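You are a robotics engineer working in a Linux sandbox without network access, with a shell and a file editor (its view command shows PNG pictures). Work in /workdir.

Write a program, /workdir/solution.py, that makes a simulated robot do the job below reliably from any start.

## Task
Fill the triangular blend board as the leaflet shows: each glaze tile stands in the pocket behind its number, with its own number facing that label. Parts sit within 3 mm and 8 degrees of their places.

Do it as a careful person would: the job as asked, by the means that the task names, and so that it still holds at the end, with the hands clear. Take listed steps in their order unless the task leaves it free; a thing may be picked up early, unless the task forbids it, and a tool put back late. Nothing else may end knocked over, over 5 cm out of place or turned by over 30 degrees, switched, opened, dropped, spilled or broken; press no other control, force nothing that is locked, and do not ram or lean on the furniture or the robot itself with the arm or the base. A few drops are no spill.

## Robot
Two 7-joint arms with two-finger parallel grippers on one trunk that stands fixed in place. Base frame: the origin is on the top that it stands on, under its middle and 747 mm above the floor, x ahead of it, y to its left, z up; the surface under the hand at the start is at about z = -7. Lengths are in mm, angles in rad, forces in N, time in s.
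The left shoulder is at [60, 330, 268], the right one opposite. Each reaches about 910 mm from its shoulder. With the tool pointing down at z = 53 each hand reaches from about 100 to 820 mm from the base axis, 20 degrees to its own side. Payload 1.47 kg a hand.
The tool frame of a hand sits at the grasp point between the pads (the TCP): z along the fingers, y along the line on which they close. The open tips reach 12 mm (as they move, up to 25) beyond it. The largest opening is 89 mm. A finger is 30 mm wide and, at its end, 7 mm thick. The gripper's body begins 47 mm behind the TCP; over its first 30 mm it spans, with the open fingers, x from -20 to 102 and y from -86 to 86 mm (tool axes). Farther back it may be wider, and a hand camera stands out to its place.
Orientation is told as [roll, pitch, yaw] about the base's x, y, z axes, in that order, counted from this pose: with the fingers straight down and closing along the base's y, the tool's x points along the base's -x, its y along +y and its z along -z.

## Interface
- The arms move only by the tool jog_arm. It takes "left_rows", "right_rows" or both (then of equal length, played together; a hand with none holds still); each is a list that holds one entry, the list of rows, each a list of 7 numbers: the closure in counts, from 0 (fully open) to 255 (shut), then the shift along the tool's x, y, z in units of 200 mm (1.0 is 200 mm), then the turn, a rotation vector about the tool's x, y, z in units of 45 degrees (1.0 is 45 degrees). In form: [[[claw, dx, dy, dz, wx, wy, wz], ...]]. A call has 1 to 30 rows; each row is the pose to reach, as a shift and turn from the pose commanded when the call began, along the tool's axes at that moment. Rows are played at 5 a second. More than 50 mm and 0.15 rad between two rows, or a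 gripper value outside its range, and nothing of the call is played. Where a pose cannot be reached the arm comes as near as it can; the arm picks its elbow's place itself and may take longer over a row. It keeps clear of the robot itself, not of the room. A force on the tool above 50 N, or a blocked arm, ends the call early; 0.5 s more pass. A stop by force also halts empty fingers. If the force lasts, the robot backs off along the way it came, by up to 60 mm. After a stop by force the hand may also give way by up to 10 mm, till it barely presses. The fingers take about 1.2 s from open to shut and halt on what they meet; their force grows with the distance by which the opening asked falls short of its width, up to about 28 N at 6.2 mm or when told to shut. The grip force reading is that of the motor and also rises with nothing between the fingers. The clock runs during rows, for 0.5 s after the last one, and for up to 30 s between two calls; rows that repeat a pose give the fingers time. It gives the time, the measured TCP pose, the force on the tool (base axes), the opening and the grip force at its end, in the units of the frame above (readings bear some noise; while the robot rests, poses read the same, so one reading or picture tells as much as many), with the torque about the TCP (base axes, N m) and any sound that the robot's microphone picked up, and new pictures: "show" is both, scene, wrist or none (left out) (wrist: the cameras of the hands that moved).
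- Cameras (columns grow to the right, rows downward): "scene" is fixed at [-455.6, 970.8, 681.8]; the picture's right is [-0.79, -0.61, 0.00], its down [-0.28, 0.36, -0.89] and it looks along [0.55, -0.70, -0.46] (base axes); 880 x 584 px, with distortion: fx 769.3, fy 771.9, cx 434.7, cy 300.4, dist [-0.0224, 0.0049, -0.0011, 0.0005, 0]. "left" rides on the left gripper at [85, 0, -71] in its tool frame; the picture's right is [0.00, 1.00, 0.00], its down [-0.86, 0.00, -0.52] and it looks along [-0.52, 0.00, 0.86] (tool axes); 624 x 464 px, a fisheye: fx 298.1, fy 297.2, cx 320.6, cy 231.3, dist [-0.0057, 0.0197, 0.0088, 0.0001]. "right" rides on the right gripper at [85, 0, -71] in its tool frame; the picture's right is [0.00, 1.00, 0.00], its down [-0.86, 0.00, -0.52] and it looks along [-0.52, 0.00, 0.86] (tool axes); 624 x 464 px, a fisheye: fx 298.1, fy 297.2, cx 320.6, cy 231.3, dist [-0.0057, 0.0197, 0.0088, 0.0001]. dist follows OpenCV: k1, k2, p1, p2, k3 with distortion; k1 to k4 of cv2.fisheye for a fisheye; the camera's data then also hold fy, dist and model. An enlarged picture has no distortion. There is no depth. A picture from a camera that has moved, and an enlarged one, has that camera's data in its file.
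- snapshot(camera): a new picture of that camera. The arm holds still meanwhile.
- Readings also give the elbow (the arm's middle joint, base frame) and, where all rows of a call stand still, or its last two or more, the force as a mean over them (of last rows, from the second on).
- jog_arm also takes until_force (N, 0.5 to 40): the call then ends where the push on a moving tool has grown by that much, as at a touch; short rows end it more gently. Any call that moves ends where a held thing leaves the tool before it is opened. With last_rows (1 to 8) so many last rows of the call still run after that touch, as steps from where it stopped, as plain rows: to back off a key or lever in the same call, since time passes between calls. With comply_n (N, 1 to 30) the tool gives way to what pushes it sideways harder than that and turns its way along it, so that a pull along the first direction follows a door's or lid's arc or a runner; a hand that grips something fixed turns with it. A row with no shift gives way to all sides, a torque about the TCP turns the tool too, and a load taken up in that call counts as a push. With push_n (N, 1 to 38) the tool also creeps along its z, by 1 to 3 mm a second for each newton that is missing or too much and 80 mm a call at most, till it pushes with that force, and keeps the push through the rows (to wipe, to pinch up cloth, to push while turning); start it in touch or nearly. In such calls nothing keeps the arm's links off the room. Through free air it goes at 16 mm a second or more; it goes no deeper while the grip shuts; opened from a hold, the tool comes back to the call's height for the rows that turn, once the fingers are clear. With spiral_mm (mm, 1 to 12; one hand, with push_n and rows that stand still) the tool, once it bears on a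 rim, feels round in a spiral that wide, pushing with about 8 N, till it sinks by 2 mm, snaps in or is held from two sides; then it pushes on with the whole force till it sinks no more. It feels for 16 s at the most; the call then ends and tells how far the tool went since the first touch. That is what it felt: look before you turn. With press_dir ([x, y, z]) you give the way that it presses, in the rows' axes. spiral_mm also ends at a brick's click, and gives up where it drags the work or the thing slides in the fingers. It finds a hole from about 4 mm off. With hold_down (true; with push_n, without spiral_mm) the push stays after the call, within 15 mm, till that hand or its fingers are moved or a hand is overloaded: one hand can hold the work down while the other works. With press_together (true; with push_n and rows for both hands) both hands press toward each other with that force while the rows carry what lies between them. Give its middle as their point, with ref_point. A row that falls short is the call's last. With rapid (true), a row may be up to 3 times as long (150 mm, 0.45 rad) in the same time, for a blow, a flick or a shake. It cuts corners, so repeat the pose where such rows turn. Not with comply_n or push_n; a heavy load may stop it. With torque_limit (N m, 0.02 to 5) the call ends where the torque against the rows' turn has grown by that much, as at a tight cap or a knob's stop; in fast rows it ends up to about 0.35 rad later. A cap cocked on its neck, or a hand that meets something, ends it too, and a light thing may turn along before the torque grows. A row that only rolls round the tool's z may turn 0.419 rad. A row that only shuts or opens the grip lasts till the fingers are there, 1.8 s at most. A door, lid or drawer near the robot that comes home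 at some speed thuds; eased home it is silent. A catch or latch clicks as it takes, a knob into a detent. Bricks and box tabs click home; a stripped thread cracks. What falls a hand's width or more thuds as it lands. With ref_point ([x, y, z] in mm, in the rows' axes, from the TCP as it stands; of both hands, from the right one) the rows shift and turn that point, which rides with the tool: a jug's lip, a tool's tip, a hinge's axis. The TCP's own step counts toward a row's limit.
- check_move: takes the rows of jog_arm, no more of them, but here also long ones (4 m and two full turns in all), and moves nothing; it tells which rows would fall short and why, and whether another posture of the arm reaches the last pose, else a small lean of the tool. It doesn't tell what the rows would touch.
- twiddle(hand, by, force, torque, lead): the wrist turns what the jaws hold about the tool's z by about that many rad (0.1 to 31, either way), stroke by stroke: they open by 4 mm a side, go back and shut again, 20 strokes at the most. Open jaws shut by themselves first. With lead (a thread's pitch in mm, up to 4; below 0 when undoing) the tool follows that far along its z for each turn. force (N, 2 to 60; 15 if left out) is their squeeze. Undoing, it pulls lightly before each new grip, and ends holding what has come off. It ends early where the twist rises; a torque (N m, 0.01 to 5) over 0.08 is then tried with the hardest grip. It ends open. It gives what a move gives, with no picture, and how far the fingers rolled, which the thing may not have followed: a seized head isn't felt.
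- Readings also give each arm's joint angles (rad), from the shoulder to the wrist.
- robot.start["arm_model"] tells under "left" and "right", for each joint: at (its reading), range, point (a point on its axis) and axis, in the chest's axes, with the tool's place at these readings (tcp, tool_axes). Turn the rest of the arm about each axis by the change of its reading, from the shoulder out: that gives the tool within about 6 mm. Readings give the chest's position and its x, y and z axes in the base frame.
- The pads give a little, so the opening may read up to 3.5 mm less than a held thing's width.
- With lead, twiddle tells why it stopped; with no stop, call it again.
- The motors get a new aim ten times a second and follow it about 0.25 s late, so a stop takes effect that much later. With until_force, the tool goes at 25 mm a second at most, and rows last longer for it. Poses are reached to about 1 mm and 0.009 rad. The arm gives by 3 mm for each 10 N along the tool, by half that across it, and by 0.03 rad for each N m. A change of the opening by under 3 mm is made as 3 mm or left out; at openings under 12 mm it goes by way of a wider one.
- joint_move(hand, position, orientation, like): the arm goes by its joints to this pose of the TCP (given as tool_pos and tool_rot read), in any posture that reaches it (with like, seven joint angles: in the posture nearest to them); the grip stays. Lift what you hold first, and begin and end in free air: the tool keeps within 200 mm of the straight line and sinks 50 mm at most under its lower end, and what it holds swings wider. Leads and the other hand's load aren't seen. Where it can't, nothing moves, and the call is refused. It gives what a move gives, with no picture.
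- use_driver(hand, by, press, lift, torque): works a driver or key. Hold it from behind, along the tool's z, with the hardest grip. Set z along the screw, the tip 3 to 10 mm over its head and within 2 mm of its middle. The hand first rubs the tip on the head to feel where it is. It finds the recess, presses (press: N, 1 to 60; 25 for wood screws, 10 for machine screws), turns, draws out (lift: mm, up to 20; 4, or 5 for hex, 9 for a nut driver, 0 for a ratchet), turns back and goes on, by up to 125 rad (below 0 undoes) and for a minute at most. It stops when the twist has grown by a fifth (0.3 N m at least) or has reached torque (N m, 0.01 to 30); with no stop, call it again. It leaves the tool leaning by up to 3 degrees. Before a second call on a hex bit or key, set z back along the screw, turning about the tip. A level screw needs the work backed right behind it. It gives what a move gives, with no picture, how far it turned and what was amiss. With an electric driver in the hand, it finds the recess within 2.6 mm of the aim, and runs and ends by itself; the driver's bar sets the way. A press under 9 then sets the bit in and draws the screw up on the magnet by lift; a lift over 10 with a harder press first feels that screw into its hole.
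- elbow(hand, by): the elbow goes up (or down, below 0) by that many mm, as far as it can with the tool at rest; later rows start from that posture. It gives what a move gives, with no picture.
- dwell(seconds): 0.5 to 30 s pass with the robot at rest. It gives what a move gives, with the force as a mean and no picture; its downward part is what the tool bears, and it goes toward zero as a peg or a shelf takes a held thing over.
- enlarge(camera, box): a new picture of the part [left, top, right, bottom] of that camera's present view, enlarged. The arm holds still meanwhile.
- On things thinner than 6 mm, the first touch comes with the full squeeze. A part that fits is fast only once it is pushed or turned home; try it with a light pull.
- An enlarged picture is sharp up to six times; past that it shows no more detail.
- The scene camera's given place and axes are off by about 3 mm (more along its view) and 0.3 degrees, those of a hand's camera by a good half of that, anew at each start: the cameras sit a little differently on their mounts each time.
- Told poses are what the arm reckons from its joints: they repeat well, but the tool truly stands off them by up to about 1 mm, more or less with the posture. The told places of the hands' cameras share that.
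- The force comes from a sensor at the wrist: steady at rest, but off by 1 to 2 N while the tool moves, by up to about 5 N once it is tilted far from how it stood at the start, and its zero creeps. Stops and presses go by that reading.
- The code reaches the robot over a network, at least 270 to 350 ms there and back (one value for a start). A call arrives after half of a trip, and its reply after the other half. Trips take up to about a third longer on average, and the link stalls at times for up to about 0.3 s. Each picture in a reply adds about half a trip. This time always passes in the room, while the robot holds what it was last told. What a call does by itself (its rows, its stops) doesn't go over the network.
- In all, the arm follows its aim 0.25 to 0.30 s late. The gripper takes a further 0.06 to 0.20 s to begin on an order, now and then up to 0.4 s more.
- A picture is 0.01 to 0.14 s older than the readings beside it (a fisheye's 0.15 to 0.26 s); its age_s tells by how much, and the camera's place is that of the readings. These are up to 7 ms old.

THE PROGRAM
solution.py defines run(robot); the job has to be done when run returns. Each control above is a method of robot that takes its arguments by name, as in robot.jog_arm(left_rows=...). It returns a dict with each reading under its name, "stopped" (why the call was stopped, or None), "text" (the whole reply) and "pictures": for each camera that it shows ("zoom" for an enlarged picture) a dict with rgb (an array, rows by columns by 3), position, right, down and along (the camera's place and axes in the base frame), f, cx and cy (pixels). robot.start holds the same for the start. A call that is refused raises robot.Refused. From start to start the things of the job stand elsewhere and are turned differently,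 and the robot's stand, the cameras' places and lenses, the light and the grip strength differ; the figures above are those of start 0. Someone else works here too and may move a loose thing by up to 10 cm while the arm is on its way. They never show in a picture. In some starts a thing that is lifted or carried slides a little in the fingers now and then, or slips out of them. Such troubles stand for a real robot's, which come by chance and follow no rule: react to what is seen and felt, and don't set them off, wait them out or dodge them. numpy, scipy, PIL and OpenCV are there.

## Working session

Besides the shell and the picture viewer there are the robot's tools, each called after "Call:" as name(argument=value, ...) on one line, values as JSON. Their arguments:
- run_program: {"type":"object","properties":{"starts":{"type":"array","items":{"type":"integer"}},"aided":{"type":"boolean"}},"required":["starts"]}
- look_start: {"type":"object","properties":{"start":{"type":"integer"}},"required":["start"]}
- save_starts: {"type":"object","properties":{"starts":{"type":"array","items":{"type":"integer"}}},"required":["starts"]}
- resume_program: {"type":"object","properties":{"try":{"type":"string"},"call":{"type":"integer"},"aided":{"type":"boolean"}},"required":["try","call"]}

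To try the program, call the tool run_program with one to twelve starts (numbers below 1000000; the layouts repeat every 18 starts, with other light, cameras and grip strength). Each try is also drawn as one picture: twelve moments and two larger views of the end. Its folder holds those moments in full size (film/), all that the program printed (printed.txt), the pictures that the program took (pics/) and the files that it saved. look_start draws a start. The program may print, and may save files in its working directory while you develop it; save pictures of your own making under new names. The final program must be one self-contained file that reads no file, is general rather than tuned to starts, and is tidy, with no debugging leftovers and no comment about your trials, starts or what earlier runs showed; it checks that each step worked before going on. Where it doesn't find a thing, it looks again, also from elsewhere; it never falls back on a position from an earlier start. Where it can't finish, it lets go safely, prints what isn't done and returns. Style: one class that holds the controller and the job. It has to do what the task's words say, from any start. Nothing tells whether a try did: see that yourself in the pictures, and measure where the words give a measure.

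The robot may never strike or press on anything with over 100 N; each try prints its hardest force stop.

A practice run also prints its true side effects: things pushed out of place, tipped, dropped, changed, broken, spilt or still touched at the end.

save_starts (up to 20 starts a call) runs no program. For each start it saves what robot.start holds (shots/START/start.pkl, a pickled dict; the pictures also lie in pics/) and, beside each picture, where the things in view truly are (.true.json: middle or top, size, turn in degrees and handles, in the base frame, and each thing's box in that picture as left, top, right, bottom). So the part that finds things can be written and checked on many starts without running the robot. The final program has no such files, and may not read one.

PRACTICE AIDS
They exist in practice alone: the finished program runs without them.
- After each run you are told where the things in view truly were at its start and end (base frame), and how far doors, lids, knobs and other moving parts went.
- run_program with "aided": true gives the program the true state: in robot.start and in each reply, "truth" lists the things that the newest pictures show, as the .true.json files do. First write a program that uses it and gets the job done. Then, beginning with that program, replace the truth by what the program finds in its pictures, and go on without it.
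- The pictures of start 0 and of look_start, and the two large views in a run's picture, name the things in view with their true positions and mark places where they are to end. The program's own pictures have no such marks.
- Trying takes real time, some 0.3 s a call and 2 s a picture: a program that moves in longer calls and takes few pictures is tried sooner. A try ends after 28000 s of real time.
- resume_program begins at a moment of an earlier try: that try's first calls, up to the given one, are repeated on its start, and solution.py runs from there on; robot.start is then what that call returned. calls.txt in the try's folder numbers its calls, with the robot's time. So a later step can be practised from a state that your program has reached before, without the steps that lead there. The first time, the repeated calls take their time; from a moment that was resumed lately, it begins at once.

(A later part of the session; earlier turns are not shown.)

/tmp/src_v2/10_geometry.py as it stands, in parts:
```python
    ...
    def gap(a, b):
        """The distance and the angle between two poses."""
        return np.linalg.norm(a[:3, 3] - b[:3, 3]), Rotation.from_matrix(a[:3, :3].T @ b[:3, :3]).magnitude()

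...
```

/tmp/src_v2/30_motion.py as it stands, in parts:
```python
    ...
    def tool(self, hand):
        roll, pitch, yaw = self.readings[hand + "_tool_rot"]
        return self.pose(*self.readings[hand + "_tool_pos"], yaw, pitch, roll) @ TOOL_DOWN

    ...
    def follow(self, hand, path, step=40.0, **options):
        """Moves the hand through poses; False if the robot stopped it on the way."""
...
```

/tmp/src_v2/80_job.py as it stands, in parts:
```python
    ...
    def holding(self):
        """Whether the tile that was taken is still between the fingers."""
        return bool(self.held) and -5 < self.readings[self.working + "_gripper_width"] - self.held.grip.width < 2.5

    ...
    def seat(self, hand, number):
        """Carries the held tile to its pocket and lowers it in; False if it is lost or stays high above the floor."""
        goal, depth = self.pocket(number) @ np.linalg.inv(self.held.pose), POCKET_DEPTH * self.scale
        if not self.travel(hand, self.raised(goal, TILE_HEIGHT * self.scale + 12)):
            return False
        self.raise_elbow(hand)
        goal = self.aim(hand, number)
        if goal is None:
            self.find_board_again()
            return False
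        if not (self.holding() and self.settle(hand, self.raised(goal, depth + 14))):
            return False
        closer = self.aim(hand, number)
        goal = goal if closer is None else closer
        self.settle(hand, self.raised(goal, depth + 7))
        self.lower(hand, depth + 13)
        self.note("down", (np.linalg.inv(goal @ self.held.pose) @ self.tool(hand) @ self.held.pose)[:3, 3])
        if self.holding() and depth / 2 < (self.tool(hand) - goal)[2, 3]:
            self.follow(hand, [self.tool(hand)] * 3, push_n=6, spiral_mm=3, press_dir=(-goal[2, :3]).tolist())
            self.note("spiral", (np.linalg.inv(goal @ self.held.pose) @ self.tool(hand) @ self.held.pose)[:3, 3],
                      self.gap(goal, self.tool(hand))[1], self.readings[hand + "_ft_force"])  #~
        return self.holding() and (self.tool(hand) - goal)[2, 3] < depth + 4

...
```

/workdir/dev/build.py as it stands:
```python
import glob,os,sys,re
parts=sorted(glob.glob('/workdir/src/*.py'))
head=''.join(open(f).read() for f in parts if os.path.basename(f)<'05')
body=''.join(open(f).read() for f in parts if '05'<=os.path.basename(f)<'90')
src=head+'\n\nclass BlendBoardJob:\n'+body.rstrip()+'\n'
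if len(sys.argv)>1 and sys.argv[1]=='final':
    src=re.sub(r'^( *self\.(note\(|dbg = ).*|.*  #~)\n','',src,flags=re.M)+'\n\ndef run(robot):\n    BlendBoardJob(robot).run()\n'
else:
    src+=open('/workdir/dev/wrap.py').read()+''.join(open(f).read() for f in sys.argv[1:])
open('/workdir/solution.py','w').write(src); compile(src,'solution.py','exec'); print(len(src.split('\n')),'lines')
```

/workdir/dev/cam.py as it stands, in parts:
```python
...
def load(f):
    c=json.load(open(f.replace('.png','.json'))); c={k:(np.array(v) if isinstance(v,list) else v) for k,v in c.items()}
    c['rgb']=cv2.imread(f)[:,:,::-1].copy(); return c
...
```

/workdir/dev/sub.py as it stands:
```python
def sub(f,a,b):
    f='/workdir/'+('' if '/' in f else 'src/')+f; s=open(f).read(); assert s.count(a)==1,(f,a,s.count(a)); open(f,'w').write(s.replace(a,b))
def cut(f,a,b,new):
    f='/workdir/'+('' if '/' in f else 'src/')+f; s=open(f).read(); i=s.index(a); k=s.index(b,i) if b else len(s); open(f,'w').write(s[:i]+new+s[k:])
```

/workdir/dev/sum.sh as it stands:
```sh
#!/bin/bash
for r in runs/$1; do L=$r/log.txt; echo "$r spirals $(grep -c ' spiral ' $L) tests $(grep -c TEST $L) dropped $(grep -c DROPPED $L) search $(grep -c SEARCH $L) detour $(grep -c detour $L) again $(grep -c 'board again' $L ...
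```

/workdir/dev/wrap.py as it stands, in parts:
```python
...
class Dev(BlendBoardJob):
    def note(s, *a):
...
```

```bash
cd /workdir/dev && python3 - <<'E'
from sub import *
cut('80_job.py','''        if self.holding() and depth / 2 < (self.tool(hand) - goal)[2, 3]:''','''        return self.holding() and (self.tool''','''        for feeling in ({}, {"spiral_mm": 3}):
            if self.holding() and depth / 2 < (self.tool(hand) - goal)[2, 3]:
                self.follow(hand, [self.tool(hand)] * 7, push_n=7, press_dir=(-goal[2, :3]).tolist(), **feeling)
                self.note("spiral" if feeling else "push", (np.linalg.inv(goal @ self.held.pose) @ self.tool(hand) @ self.held.pose)[:3, 3],
                          self.gap(goal, self.tool(hand))[1], self.readings[hand + "_ft_force"], self.readings["stopped"])  #~
''')
sub('80_job.py','''self.tool(hand) @ self.held.pose)[:3, 3])
        for feeling''','''self.tool(hand) @ self.held.pose)[:3, 3], self.readings[hand + "_ft_force"])
        for feeling''')
E
cd .. && python3 dev/build.py
```

```text
1691 lines
```

Call:
run_program(starts=[9,39,83,64], aided=true)

```text
start 9: the program ran to its end; ended at 972 s after 542 calls; force stops 0; side effects: none; picture: runs/030_start9/film.png
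truly, at the start (base frame, mm): number one tile middle [343.0, 280.0, 26.0], turned -99.0 degrees; number two tile middle [432.0, -308.0, 26.0], turned 176.0 degrees; number three tile middle [448.0, 261.0, 26.0], turned -84.0 degrees; number four tile middle [279.0, -175.0, 26.0], turned -104.0 degrees; number five tile middle [164.0, 366.0, 27.0], turned -72.0 degrees; number six tile middle [486.0, -109.0, 27.0], turned -84.0 degrees; number seven tile middle [119.0, 222.0, 26.0], turned -108.0 degrees; number eight tile middle [480.0, 325.0, 26.0], turned -52.0 degrees; number nine tile middle [241.0, 374.0, 26.0], turned -113.0 degrees; number ten tile middle [497.0, -232.0, 26.0], turned -122.0 degrees; number eleven tile middle [463.0, -162.0, 27.0], turned 168.0 degrees; number twelve tile middle [228.0, 423.0, 26.0], turned -83.0 degrees; number thirteen tile middle [245.0, 310.0, 26.0], turned -54.0 degrees; number fourteen tile middle [410.0, -198.0, 26.0], turned -99.0 degrees; number fifteen tile middle [378.0, -141.0, 27.0], turned -44.0 degrees; blend board middle [382.0, 68.0, 12.0], turned -84.0 degrees
truly, at the end (base frame, mm): number one tile middle [482.0, 78.0, 47.0], turned -84.0 degrees; number two tile middle [431.0, 101.0, 47.0], turned -84.0 degrees; number three tile middle [437.0, 46.0, 47.0], turned -85.0 degrees; number four tile middle [380.0, 123.0, 47.0], turned -84.0 degrees; number five tile middle [386.0, 69.0, 47.0], turned -84.0 degrees; number six tile middle [391.0, 14.0, 47.0], turned -84.0 degrees; number seven tile middle [330.0, 145.0, 47.0], turned -84.0 degrees; number eight tile middle [335.0, 91.0, 47.0], turned -84.0 degrees; number nine tile middle [341.0, 36.0, 47.0], turned -84.0 degrees; number ten tile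 middle [345.0, -18.0, 47.0], turned -84.0 degrees; number eleven tile middle [279.0, 169.0, 48.0], turned -84.0 degrees; number twelve tile middle [284.0, 113.0, 47.0], turned -84.0 degrees; number thirteen tile middle [290.0, 59.0, 47.0], turned -84.0 degrees; number fourteen tile middle [295.0, 4.0, 47.0], turned -84.0 degrees; number fifteen tile middle [301.0, -50.0, 48.0], turned -84.0 degrees; blend board middle [382.0, 68.0, 12.0], turned -84.0 degrees
All tiles are in their pockets.

start 39: the program ran to its end; ended at 997 s after 550 calls; force stops 0; side effects: none; picture: runs/030_start39/film.png
truly, at the start (base frame, mm): number one tile middle [385.0, 306.0, 22.0], turned -77.0 degrees; number two tile middle [350.0, -300.0, 21.0], turned -103.0 degrees; number three tile middle [320.0, 279.0, 22.0], turned -94.0 degrees; number four tile middle [161.0, -178.0, 22.0], turned -71.0 degrees; number five tile middle [165.0, 410.0, 22.0], turned 139.0 degrees; number six tile middle [410.0, -133.0, 22.0], turned -82.0 degrees; number seven tile middle [135.0, 239.0, 22.0], turned -69.0 degrees; number eight tile middle [445.0, 329.0, 21.0], turned -101.0 degrees; number nine tile middle [300.0, 360.0, 21.0], turned -91.0 degrees; number ten tile middle [477.0, -179.0, 21.0], turned -98.0 degrees; number eleven tile middle [430.0, -200.0, 22.0], turned -107.0 degrees; number twelve tile middle [101.0, 419.0, 22.0], turned -152.0 degrees; number thirteen tile middle [456.0, 442.0, 22.0], turned -102.0 degrees; number fourteen tile middle [212.0, -289.0, 22.0], turned -42.0 degrees; number fifteen tile middle [338.0, -152.0, 22.0], turned -112.0 degrees; leaflet middle [640.0, -12.0, 122.0], turned -87.0 degrees
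truly, at the end (base frame, mm): number one tile middle [477.0, 69.0, 45.0], turned -89.0 degrees; number two tile middle [422.0, 97.0, 45.0], turned -89.0 degrees; number three tile middle [424.0, 36.0, 45.0], turned -89.0 degrees; number four tile middle [368.0, 127.0, 45.0], turned -89.0 degrees; number five tile middle [370.0, 66.0, 45.0], turned -89.0 degrees; number six tile middle [371.0, 6.0, 45.0], turned -88.0 degrees; number seven tile middle [314.0, 156.0, 45.0], turned -89.0 degrees; number eight tile middle [315.0, 95.0, 45.0], turned -88.0 degrees; number nine tile middle [316.0, 34.0, 44.0], turned -89.0 degrees; number ten tile middle [319.0, -27.0, 44.0], turned -89.0 degrees; number eleven tile middle [260.0, 186.0, 45.0], turned -89.0 degrees; number twelve tile middle [261.0, 124.0, 45.0], turned -89.0 degrees; number thirteen tile middle [262.0, 63.0, 45.0], turned -89.0 degrees; number fourteen tile middle [264.0, 3.0, 45.0], turned -89.0 degrees; number fifteen tile middle [265.0, -58.0, 45.0], turned -89.0 degrees; blend board middle [366.0, 66.0, 6.0], turned -89.0 degrees
All tiles are in their pockets.

start 83: the program ran to its end; ended at 946 s after 537 calls; force stops 0; side effects: none; picture: runs/030_start83/film.png
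truly, at the start (base frame, mm): number one tile middle [318.0, 266.0, 20.0], turned -96.0 degrees; number two tile middle [179.0, -292.0, 20.0], turned -77.0 degrees; number three tile middle [378.0, 287.0, 20.0], turned -74.0 degrees; number four tile middle [213.0, -171.0, 21.0], turned -67.0 degrees; number five tile middle [193.0, 386.0, 21.0], turned -107.0 degrees; number six tile middle [391.0, -169.0, 21.0], turned -53.0 degrees; number seven tile middle [176.0, 227.0, 20.0], turned -84.0 degrees; number eight tile middle [501.0, 315.0, 20.0], turned -75.0 degrees; number nine tile middle [350.0, 340.0, 20.0], turned -134.0 degrees; number ten tile middle [344.0, -238.0, 20.0], turned -122.0 degrees; number eleven tile middle [463.0, -247.0, 21.0], turned -80.0 degrees; number twelve tile middle [139.0, 426.0, 20.0], turned -89.0 degrees; number thirteen tile middle [259.0, 290.0, 20.0], turned -89.0 degrees; number fourteen tile middle [292.0, -169.0, 21.0], turned 90.0 degrees; number fifteen tile middle [341.0, -181.0, 21.0], turned -87.0 degrees; leaflet middle [660.0, -6.0, 126.0], turned -84.0 degrees
truly, at the end (base frame, mm): number one tile middle [483.0, 54.0, 42.0], turned -88.0 degrees; number two tile middle [431.0, 81.0, 42.0], turned -89.0 degrees; number three tile middle [433.0, 23.0, 42.0], turned -89.0 degrees; number four tile middle [380.0, 109.0, 43.0], turned -89.0 degrees; number five tile middle [382.0, 52.0, 43.0], turned -88.0 degrees; number six tile middle [383.0, -7.0, 43.0], turned -88.0 degrees; number seven tile middle [328.0, 137.0, 42.0], turned -89.0 degrees; number eight tile middle [330.0, 79.0, 42.0], turned -88.0 degrees; number nine tile middle [332.0, 21.0, 42.0], turned -88.0 degrees; number ten tile middle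 [333.0, -37.0, 42.0], turned -88.0 degrees; number eleven tile middle [277.0, 164.0, 43.0], turned -89.0 degrees; number twelve tile middle [278.0, 107.0, 42.0], turned -88.0 degrees; number thirteen tile middle [280.0, 49.0, 42.0], turned -89.0 degrees; number fourteen tile middle [282.0, -9.0, 43.0], turned -88.0 degrees; number fifteen tile middle [282.0, -67.0, 43.0], turned -89.0 degrees; blend board middle [378.0, 51.0, 5.0], turned -88.0 degrees
All tiles are in their pockets.

start 64: the program ran to its end; ended at 1106 s after 587 calls; force stops 0; side effects: none; picture: runs/030_start64/film.png
truly, at the start (base frame, mm): number one tile middle [339.0, 271.0, 26.0], turned -96.0 degrees; number two tile middle [341.0, -401.0, 26.0], turned -67.0 degrees; number three tile middle [480.0, 240.0, 26.0], turned -93.0 degrees; number four tile middle [115.0, -56.0, 26.0], turned -107.0 degrees; number five tile middle [285.0, 285.0, 27.0], turned -108.0 degrees; number six tile middle [485.0, -119.0, 27.0], turned -94.0 degrees; number seven tile middle [146.0, 206.0, 26.0], turned 139.0 degrees; number eight tile middle [399.0, 274.0, 26.0], turned -77.0 degrees; number nine tile middle [360.0, 345.0, 26.0], turned -78.0 degrees; number ten tile middle [315.0, -285.0, 26.0], turned -88.0 degrees; number eleven tile middle [375.0, -227.0, 27.0], turned 121.0 degrees; number twelve tile middle [318.0, 469.0, 26.0], turned -58.0 degrees; number thirteen tile middle [389.0, 439.0, 26.0], turned -69.0 degrees; number fourteen tile middle [108.0, -213.0, 26.0], turned -104.0 degrees; number fifteen tile middle [252.0, -193.0, 27.0], turned -117.0 degrees; leaflet middle [635.0, -1.0, 129.0], turned -89.0 degrees
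truly, at the end (base frame, mm): number one tile middle [465.0, 34.0, 49.0], turned -94.0 degrees; number two tile middle [415.0, 66.0, 49.0], turned -94.0 degrees; number three tile middle [412.0, 7.0, 49.0], turned -94.0 degrees; number four tile middle [364.0, 100.0, 49.0], turned -94.0 degrees; number five tile middle [360.0, 40.0, 49.0], turned -93.0 degrees; number six tile middle [357.0, -19.0, 49.0], turned -93.0 degrees; number seven tile middle [315.0, 133.0, 49.0], turned -93.0 degrees; number eight tile middle [310.0, 73.0, 49.0], turned -94.0 degrees; number nine tile middle [306.0, 14.0, 48.0], turned -94.0 degrees; number ten tile middle [303.0, -45.0, 48.0], turned -93.0 degrees; number eleven tile middle [263.0, 166.0, 49.0], turned -94.0 degrees; number twelve tile middle [260.0, 107.0, 49.0], turned -94.0 degrees; number thirteen tile middle [256.0, 47.0, 49.0], turned -94.0 degrees; number fourteen tile middle [252.0, -12.0, 49.0], turned -94.0 degrees; number fifteen tile middle [248.0, -71.0, 49.0], turned -94.0 degrees; blend board middle [357.0, 41.0, 11.0], turned -94.0 degrees
A tile has slipped out of the fingers.
All tiles are in their pockets.
```

```bash
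cd /workdir && dev/sum.sh '030_*' 3; for r in runs/030_*; do echo $r; grep -E ' down | push | spiral |verify' $r/log.txt | grep -B1 -A1 -E ' push | spiral ' | grep -v '^--' | cut -c1-190; done; grep -m1 -o "blend board[^}]*" runs/030_start64/log.txt; python3 - <<'E'
import pickle,glob
for r in sorted(glob.glob('/workdir/runs/030_*')):
    B=[pickle.load(open(f,'rb'))['truth'].get('blend board') for f in sorted(glob.glob(r+'/v/*.pkl'))]; B=[b for b in B if b]; print(r,B[0]['centre'],B[-1]['centre'])
E
```

```text
runs/030_start39 spirals 0 tests 0 dropped 0 search 0 detour 0 again 0 cal 8 14 15 0.84 minread 0.74 minaim 0.78 minver 0.87 cpu 32.67 seated 15 BAD {}
runs/030_start64 spirals 0 tests 0 dropped 1 search 1 detour 0 again 0 cal 8 14 15 0.89 minread 0.81 minaim 0.75 minver 0.87 cpu 55.43 seated 15 BAD {}
[157 t298] STOP jog_arm stopped in row 3 (left hand): the held thing left the tool; the commanded pose is now the measured one [48
runs/030_start83 spirals 0 tests 0 dropped 0 search 0 detour 1 again 0 cal 8 14 15 0.8 minread 0.81 minaim 0.79 minver 0.88 cpu 30.99 seated 15 BAD {}
runs/030_start9 spirals 1 tests 0 dropped 0 search 0 detour 0 again 0 cal 8 14 15 0.8 minread 0.81 minaim 0.83 minver 0.87 cpu 30.28 seated 15 BAD {}
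runs/030_start39
[228 t423] down [-0.61  0.01  5.11] [0.0, 0.5, -0.5]
[229 t425] push [-0.55  0.61 -0.29] 0.01 [-2.7, 2.0, 5.3] None
[232 t429] verify 0.91 [ 0.13 -0.22  0.  ] TRUE [0.1, 0.3, 0.1, 0, 0]
[313 t572] down [-0.04  0.18  6.  ] [-0.3, 1.0, -0.2]
[314 t574] push [-0.31 -0.46  0.  ] 0.0 [-0.1, 1.7, 0.7] None
[317 t577] verify 0.91 [0.05 0.   0.  ] TRUE [0.6, -0.6, 0.1, 1, 0]
[338 t608] down [0.11 0.12 5.76] [0.2, 1.0, -0.2]
[339 t610] push [-0.19  0.33 -0.44] 0.01 [-2.1, 3.4, 6.6] None
[342 t614] verify 0.89 [0.24 0.27 0.  ] TRUE [0.7, -0.7, -0.9, 0, 0]
[370 t672] down [0.09 0.71 5.66] [0.1, 0.9, -1.3]
[371 t675] push [-0.29  0.82 -0.04] 0.0 [-1.4, -0.4, 6.4] None
[374 t678] verify 0.87 [-0.25  0.22  0.  ] TRUE [0.8, 1.3, -0.9, 0, 0]
[445 t810] down [ 0.23 -0.2   6.61] [0.1, 1.1, -0.4]
[446 t812] push [ 0.02 -0.1   0.81] 0.0 [0.5, 2.3, 4.9] None
[449 t815] verify 0.91 [ 0.36 -0.28  0.  ] TRUE [1.1, -0.5, 0.1, 0, 0]
runs/030_start64
[399 t772] down [-0.04 -0.78  5.66] [-0.2, 0.4, 0.0]
[400 t774] push [-0.07 -0.3  -0.14] 0.0 [-2.1, 3.1, 7.5] None
[403 t778] verify 0.95 [0.07 0.15 0.  ] TRUE [0.7, -0.2, -1.0, 0, 0]
runs/030_start83
[202 t375] down [0.29 0.25 5.75] [-0.5, 0.7, -0.9]
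[203 t378] push [0.2  0.66 0.45] 0.01 [-2.6, 2.2, 5.3] None
[206 t381] verify 0.88 [-0.18 -0.18  0.  ] TRUE [0.1, 0.5, 1.0, -1, 0]
[431 t764] down [-0.06  0.34  5.38] [-0.4, -0.7, -0.7]
[432 t766] push [-0.01  0.24  0.38] 0.0 [-2.0, -0.7, 5.8] None
[435 t769] verify 0.97 [-0.17 -0.19  0.  ] TRUE [-1.4, 0.6, -0.0, 0, 0]
[489 t864] down [-0.32  0.19  5.81] [0.2, -0.1, -0.3]
[490 t866] push [-0.46  0.3   0.81] 0.0 [-1.3, -1.3, 5.3] None
[493 t869] verify 0.89 [-0.11 -0.11  0.  ] TRUE [-1.4, 0.5, 1.0, 0, 0]
runs/030_start9
[135 t260] down [-0.27 -0.51  5.15] [0.3, 0.0, -0.6]
[136 t262] push [-0.42 -0.05  0.05] 0.0 [-2.6, -3.2, 7.5] None
[139 t266] verify 0.9 [-0.13  0.21  0.  ] TRUE [-0.2, 0.5, -0.1, 0, 0]
[168 t319] down [0.23 0.5  5.49] [-0.7, 0.6, -0.1]
[169 t321] push [0.36 0.57 5.39] 0.0 [-3.7, 2.7, 6.7] None
[170 t324] spiral [-0.17  0.06 -0.11] 0.02 [-0.6, 0.9, 0.2] stopped in row 7 (left hand): it sank and bears again, or is held from two sides; the commanded pose is now the measured one
[173 t327] verify 0.88 [-0.06 -0.4   0.  ] TRUE [0.1, 0.7, -0.1, -1, 0]
[412 t757] down [-0.54  0.19  6.54] [0.1, 0.1, -0.3]
[413 t759] push [-0.7   0.61  1.84] 0.0 [-1.5, -3.3, 6.4] None
[416 t762] verify 0.93 [ 0.27 -0.2   0.  ] TRUE [-1.2, 1.5, 0.9, 0, 0]
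/workdir/runs/030_start39 [366.0, 66.0, 6.0] [366.0, 66.0, 6.0]
/workdir/runs/030_start64 [357.0, 41.0, 11.0] [357.0, 41.0, 11.0]
/workdir/runs/030_start83 [378.0, 51.0, 5.0] [378.0, 51.0, 5.0]
/workdir/runs/030_start9 [382.0, 68.0, 12.0] [382.0, 68.0, 12.0]
```

```bash
cd /workdir/dev && python3 - <<'E'
from sub import *
sub('80_job.py','''"""Carries the held tile to its pocket and lowers it in; False if it is lost or stays high above the floor."""''','''"""Carries the held tile to its pocket and lowers it in. One that catches on the rim is pushed lightly, then
        felt round. False if it is lost or stays high above the pocket's floor."""''')
E
cd .. && python3 dev/build.py final && awk 'length>120' solution.py; grep -n -E 'note\(|dbg|#~|open\(|pickle|truth' solution.py; sed -n '/-- handling/,$p' solution.py; cat src/55_board.py src/58_reading.py | grep -E '"""|#'
```

```text
1584 lines
    # ---------------------------------------------------------------- handling

    def holding(self):
        """Whether the tile that was taken is still between the fingers."""
        return bool(self.held) and -5 < self.readings[self.working + "_gripper_width"] - self.held.grip.width < 2.5

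    def pick(self, hand, tile, grip):
        """Takes the tile and lifts it. False if it had moved, could not be reached or is not in the fingers."""
        self.use(hand)
        self.opening[hand], goal = grip.opening, tile.pose @ np.linalg.inv(grip.held)
        tile.failed.append((hand, goal))
        if not self.travel(hand, self.drawn_back(goal, 48)):
            return False
        self.raise_elbow(hand)
        if not self.in_reach(hand, self.line(self.tool(hand), goal, 10)):
            return False
        tile.lost = True
        if self.stands_on_table(tile.pose):
            view = self.close_view(hand, self.middle(tile.pose) + 40 * STAR)
            pose, support = self.fit_tile([view], tile.pose, (3, 3, 0.1, 0.002, 0.002, 0.05), screens=self.tile_poses())
            if support < 0.55:
                return False
            goal = pose @ np.linalg.inv(grip.held)
        self.settle(hand, self.drawn_back(goal, 42))
        self.follow(hand, [goal], 10, until_force=5)
        if self.gap(self.tool(hand), goal)[0] < 5:
            self.set_opening(hand, 0)
        self.held = Record(tile=tile, grip=grip, pose=grip.held.copy())
        self.held.pose[::2, 3] += (np.linalg.inv(self.tool(hand)) @ goal)[::2, 3]
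        if not self.holding():
            if self.readings[hand + "_gripper_width"] < 4:
                self.mirages.append(tile.pose)
            self.let_go(hand)
            return False
        tile.failed.pop()
        return self.rise(hand, self.safe_height()) and self.holding()

    def let_go(self, hand):
        self.set_opening(hand, self.held.grip.opening)
        self.held = None
        self.follow(hand, [self.drawn_back(self.tool(hand), 55)], 20)

    def lower(self, hand, by):
        """Sinks gently until the held tile bears on something."""
        self.follow(hand, [self.raised(self.tool(hand), -by)], max(2, by / 25), until_force=3)

    def put_down(self, hand, places):
        """Leaves the held tile at the first of these poses that can be reached and is free."""
        tile = self.held.tile
        for pose in places:
            goal = pose @ np.linalg.inv(self.held.pose)
            if self.holding() and self.travel(hand, self.raised(goal, 18)):
                self.lower(hand, 26)
                if self.holding() and self.gap(self.tool(hand), goal)[0] < 14:
                    if self.stands_on_table(pose) and not self.stands_on_table(tile.pose):
                        tile.tries = min(tile.tries, PATIENCE // 2)
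                    tile.pose, tile.lost = pose, False
                    self.let_go(hand)
                    return

    def aim(self, hand, number):
        """Sees the held tile and its pocket in one picture. Gives the tool pose that puts the one into the other,
        or None if the board is not there."""
        gripped = self.tool(hand) @ self.held.pose
        view = self.close_view(hand, np.vstack([self.apply(self.pocket(number), self.scale * AROUND_POCKET),
                                                self.apply(gripped, 1.1 * self.scale * TILE_CORNERS)]))
        fits = [self.fit([view], partial(self.tile_edges, on_table=False), gripped @ self.pose(z=-slid),
                         IN_FINGERS, (2.5, 2, 1.2, 0.8, 0.6)) for slid in (0, 4, 8, 12)]
        tile, _ = max([(gripped, 0.6), *fits], key=lambda each: each[1] - 0.01 * self.gap(each[0], gripped)[0])
        slide = self.pose(*(np.linalg.inv(gripped) @ tile)[:3, 3])
        return self.pocket(number) @ np.linalg.inv(self.held.pose @ slide) if self.track_board(view, [tile]) else None

    def seat(self, hand, number):
        """Carries the held tile to its pocket and lowers it in. One that catches on the rim is pushed lightly, then
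        felt round. False if it is lost or stays high above the pocket's floor."""
        goal, depth = self.pocket(number) @ np.linalg.inv(self.held.pose), POCKET_DEPTH * self.scale
        if not self.travel(hand, self.raised(goal, TILE_HEIGHT * self.scale + 12)):
            return False
        self.raise_elbow(hand)
        goal = self.aim(hand, number)
        if goal is None:
            self.find_board_again()
            return False
        if not (self.holding() and self.settle(hand, self.raised(goal, depth + 14))):
            return False
        closer = self.aim(hand, number)
        goal = goal if closer is None else closer
        self.settle(hand, self.raised(goal, depth + 7))
        self.lower(hand, depth + 13)
        for feeling in ({}, {"spiral_mm": 3}):
            if self.holding() and depth / 2 < (self.tool(hand) - goal)[2, 3]:
                self.follow(hand, [self.tool(hand)] * 7, push_n=7, press_dir=(-goal[2, :3]).tolist(), **feeling)
        return self.holding() and (self.tool(hand) - goal)[2, 3] < depth + 4

    def leave_seated(self, hand, number):
        """Lets go of the tile in its pocket and checks that it stands there."""
        self.forget(self.held.tile)
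        self.seated.add(number)
        self.let_go(hand)
        pocket = self.pocket(number)
        view = self.close_view(hand, self.apply(pocket, self.scale * np.vstack([AROUND_POCKET, (0, 0, 75)])))
        if not self.track_board(view) or self.is_gone([view], self.pocket(number)):
            self.update_tiles(self.views_around(pocket[:2, 3]), pocket[:2, 3], (100, 100))

    def move(self, tile, number, hand, grip, places):
        """Takes the tile into its pocket, or to one of the places if there are any."""
        if self.pick(hand, tile, grip) and not places:
            if self.seat(hand, number) or (self.holding() and self.seat(hand, number)):
                self.leave_seated(hand, number)
            elif self.holding():
                tile.failed.append((hand, self.pocket(number) @ np.linalg.inv(grip.held)))
        if self.holding():
            self.put_down(hand, (places or self.resting_places(hand, tile, grip, np.eye(4)))[::5][:3] + [tile.pose])
        if self.held:
            tile.pose = self.tool(hand) @ self.held.pose
            self.empty_hand()

    def empty_hand(self):
        """Sets the tile that was taken down right below the hand, unless it is gone already."""
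        if self.holding():
            self.lower(self.working, self.tool(self.working)[2, 3] - self.table)
            self.let_go(self.working)
        elif self.held:
            print("A tile has slipped out of the fingers.")
            self.held = None

    # ---------------------------------------------------------------- the job

    def next_tile(self, number):
        """The tile to work on: one that went missing or fell on the board, else the likeliest for the number."""
        urgent = [tile for tile in self.loose
                  if tile.tries < PATIENCE and (tile.lost or self.board_distance(self.middle(tile.pose)) < 0)]
        return max(urgent, key=lambda tile: (tile.lost, tile.pose[2, 2])) if urgent else self.likeliest(number)

    def make_room(self, tile, number):
        """Moves away a tile that keeps the fingers from this one; if there is none, tries a tighter hold."""
        for pose in self.obstacles(tile)[:1]:
            for each in [each for each in self.seated if np.allclose(self.pocket(each), pose)]:
                self.unseat(each)
            tile = next(other for other in self.loose if np.allclose(other.pose, pose))
            number = tile.number or number
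        lifts = self.lifting_holds(tile, least=-12)
        plan = self.plan_to_stand(tile, number, lifts) or self.plan_to_lay(tile, lifts)
        if plan:
            self.move(tile, number, *plan)

    def step(self, number):
        """Does the next thing that brings the tile with this number nearer to its pocket; False if nothing does."""
        tile = self.next_tile(number)
        if tile is None:
            missing = len(self.loose) + len(self.seated) < len(NUMBERS)
            return missing and self.search(self.add_tile(self.pocket(number), self.glazes[number], lost=True))
        tile.tries += 1
        if tile.tries > PATIENCE:
            return False
        if not tile.lost and not tile.number and self.stands_on_table(tile.pose):
            self.inspect(tile, number)
        if tile.lost:
            self.search(tile)
        elif tile.number in (None, number) or not self.stands_on_table(tile.pose):
            plan = self.plan(tile, number)
            if plan:
                self.move(tile, number, *plan)
            else:
                self.make_room(tile, number)
        return True

    def fill_board(self):
        """Fills the pockets in the order of their numbers, passing over those for which nothing more can be done."""
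        waiting = set(NUMBERS)
        for _ in range(5 * len(NUMBERS)):
            number = min(waiting - self.seated, default=None)
            if number and not self.step(number):
                waiting.remove(number)

    def check_board(self):
        """Looks at the whole board; tiles that no longer stand in their pockets count as loose again."""
        views = self.views_around(self.board[:2, 3])
        if not any(self.track_board(view) for view in views):
            self.find_board_again()
            views = self.views_around(self.board[:2, 3])
        self.update_tiles(views, self.board[:2, 3], (200, 200))

    def clear_hands(self):
        """Sets down whatever is still held and takes the working hand up and away from the things."""
        if self.working:
            self.empty_hand()
            self.rise(self.working, self.safe_height() + 60)

    def run(self):
        try:
            self.first_look()
            for afresh in (False, True, False, True):
                self.fill_board()
                self.check_board()
                if self.seated.issuperset(NUMBERS):
                    break
                self.mirages = []
                for tile in self.loose:
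                    tile.tries, tile.failed = PATIENCE // 2, [] if afresh else tile.failed
        except (RuntimeError, self.robot.Refused) as reason:
            print("Stopped early:", reason)
        finally:
            self.clear_hands()
        missing = [number for number in NUMBERS if number not in self.seated]
        print(f"Not done: tiles {missing} are not in their pockets." if missing else "All tiles are in their pockets.")


def run(robot):
    BlendBoardJob(robot).run()
    # ---------------------------------------------------------------- finding the board
        """Points given as shares of a field's width and depth, on each of the board's labels."""
        """Searches a picture for the lattice of white labels; gives the board's pose as this view has it, or None."""
        """The board's pose as this view has it, from a pose within some millimetres; None if it is not there."""
        """The largest group of sightings (view, pose or None) that have the board in one place, whatever its size."""
        """Finds the board's pose and scale, and how each camera really sits, from pairs of view and seen pose."""
        """Sweeps a leaning sheet backward from the board's tip until the views agree on what is printed on it.
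        Where they do not, all the room behind the board counts as taken."""
    # ---------------------------------------------------------------- numbers and colours
        """What the view shows of a rectangle in a pose's x-y plane, as seen from straight above."""
        """Takes each number's shape and colour from the board's label, in the view that shows it best."""
        """Reads the tile's face that is turned to the camera. Gives the pose that has this face as its front, and
        the number on it, or None if it shows none clearly."""
        """The colour of the table among those in a picture; glazes are measured against it."""
        """The colour of a tile's glaze."""
        """How unlike a glaze the colours are; hue counts most, since gloss and shade change the rest."""
```

```bash
cd /workdir && cp solution.py dev/final_v3.py && rm -rf /tmp/src_v3 && cp -r src /tmp/src_v3 && md5sum solution.py
```

```text
cde69a875ff7227aae5fbffd07cc239b  solution.py
```

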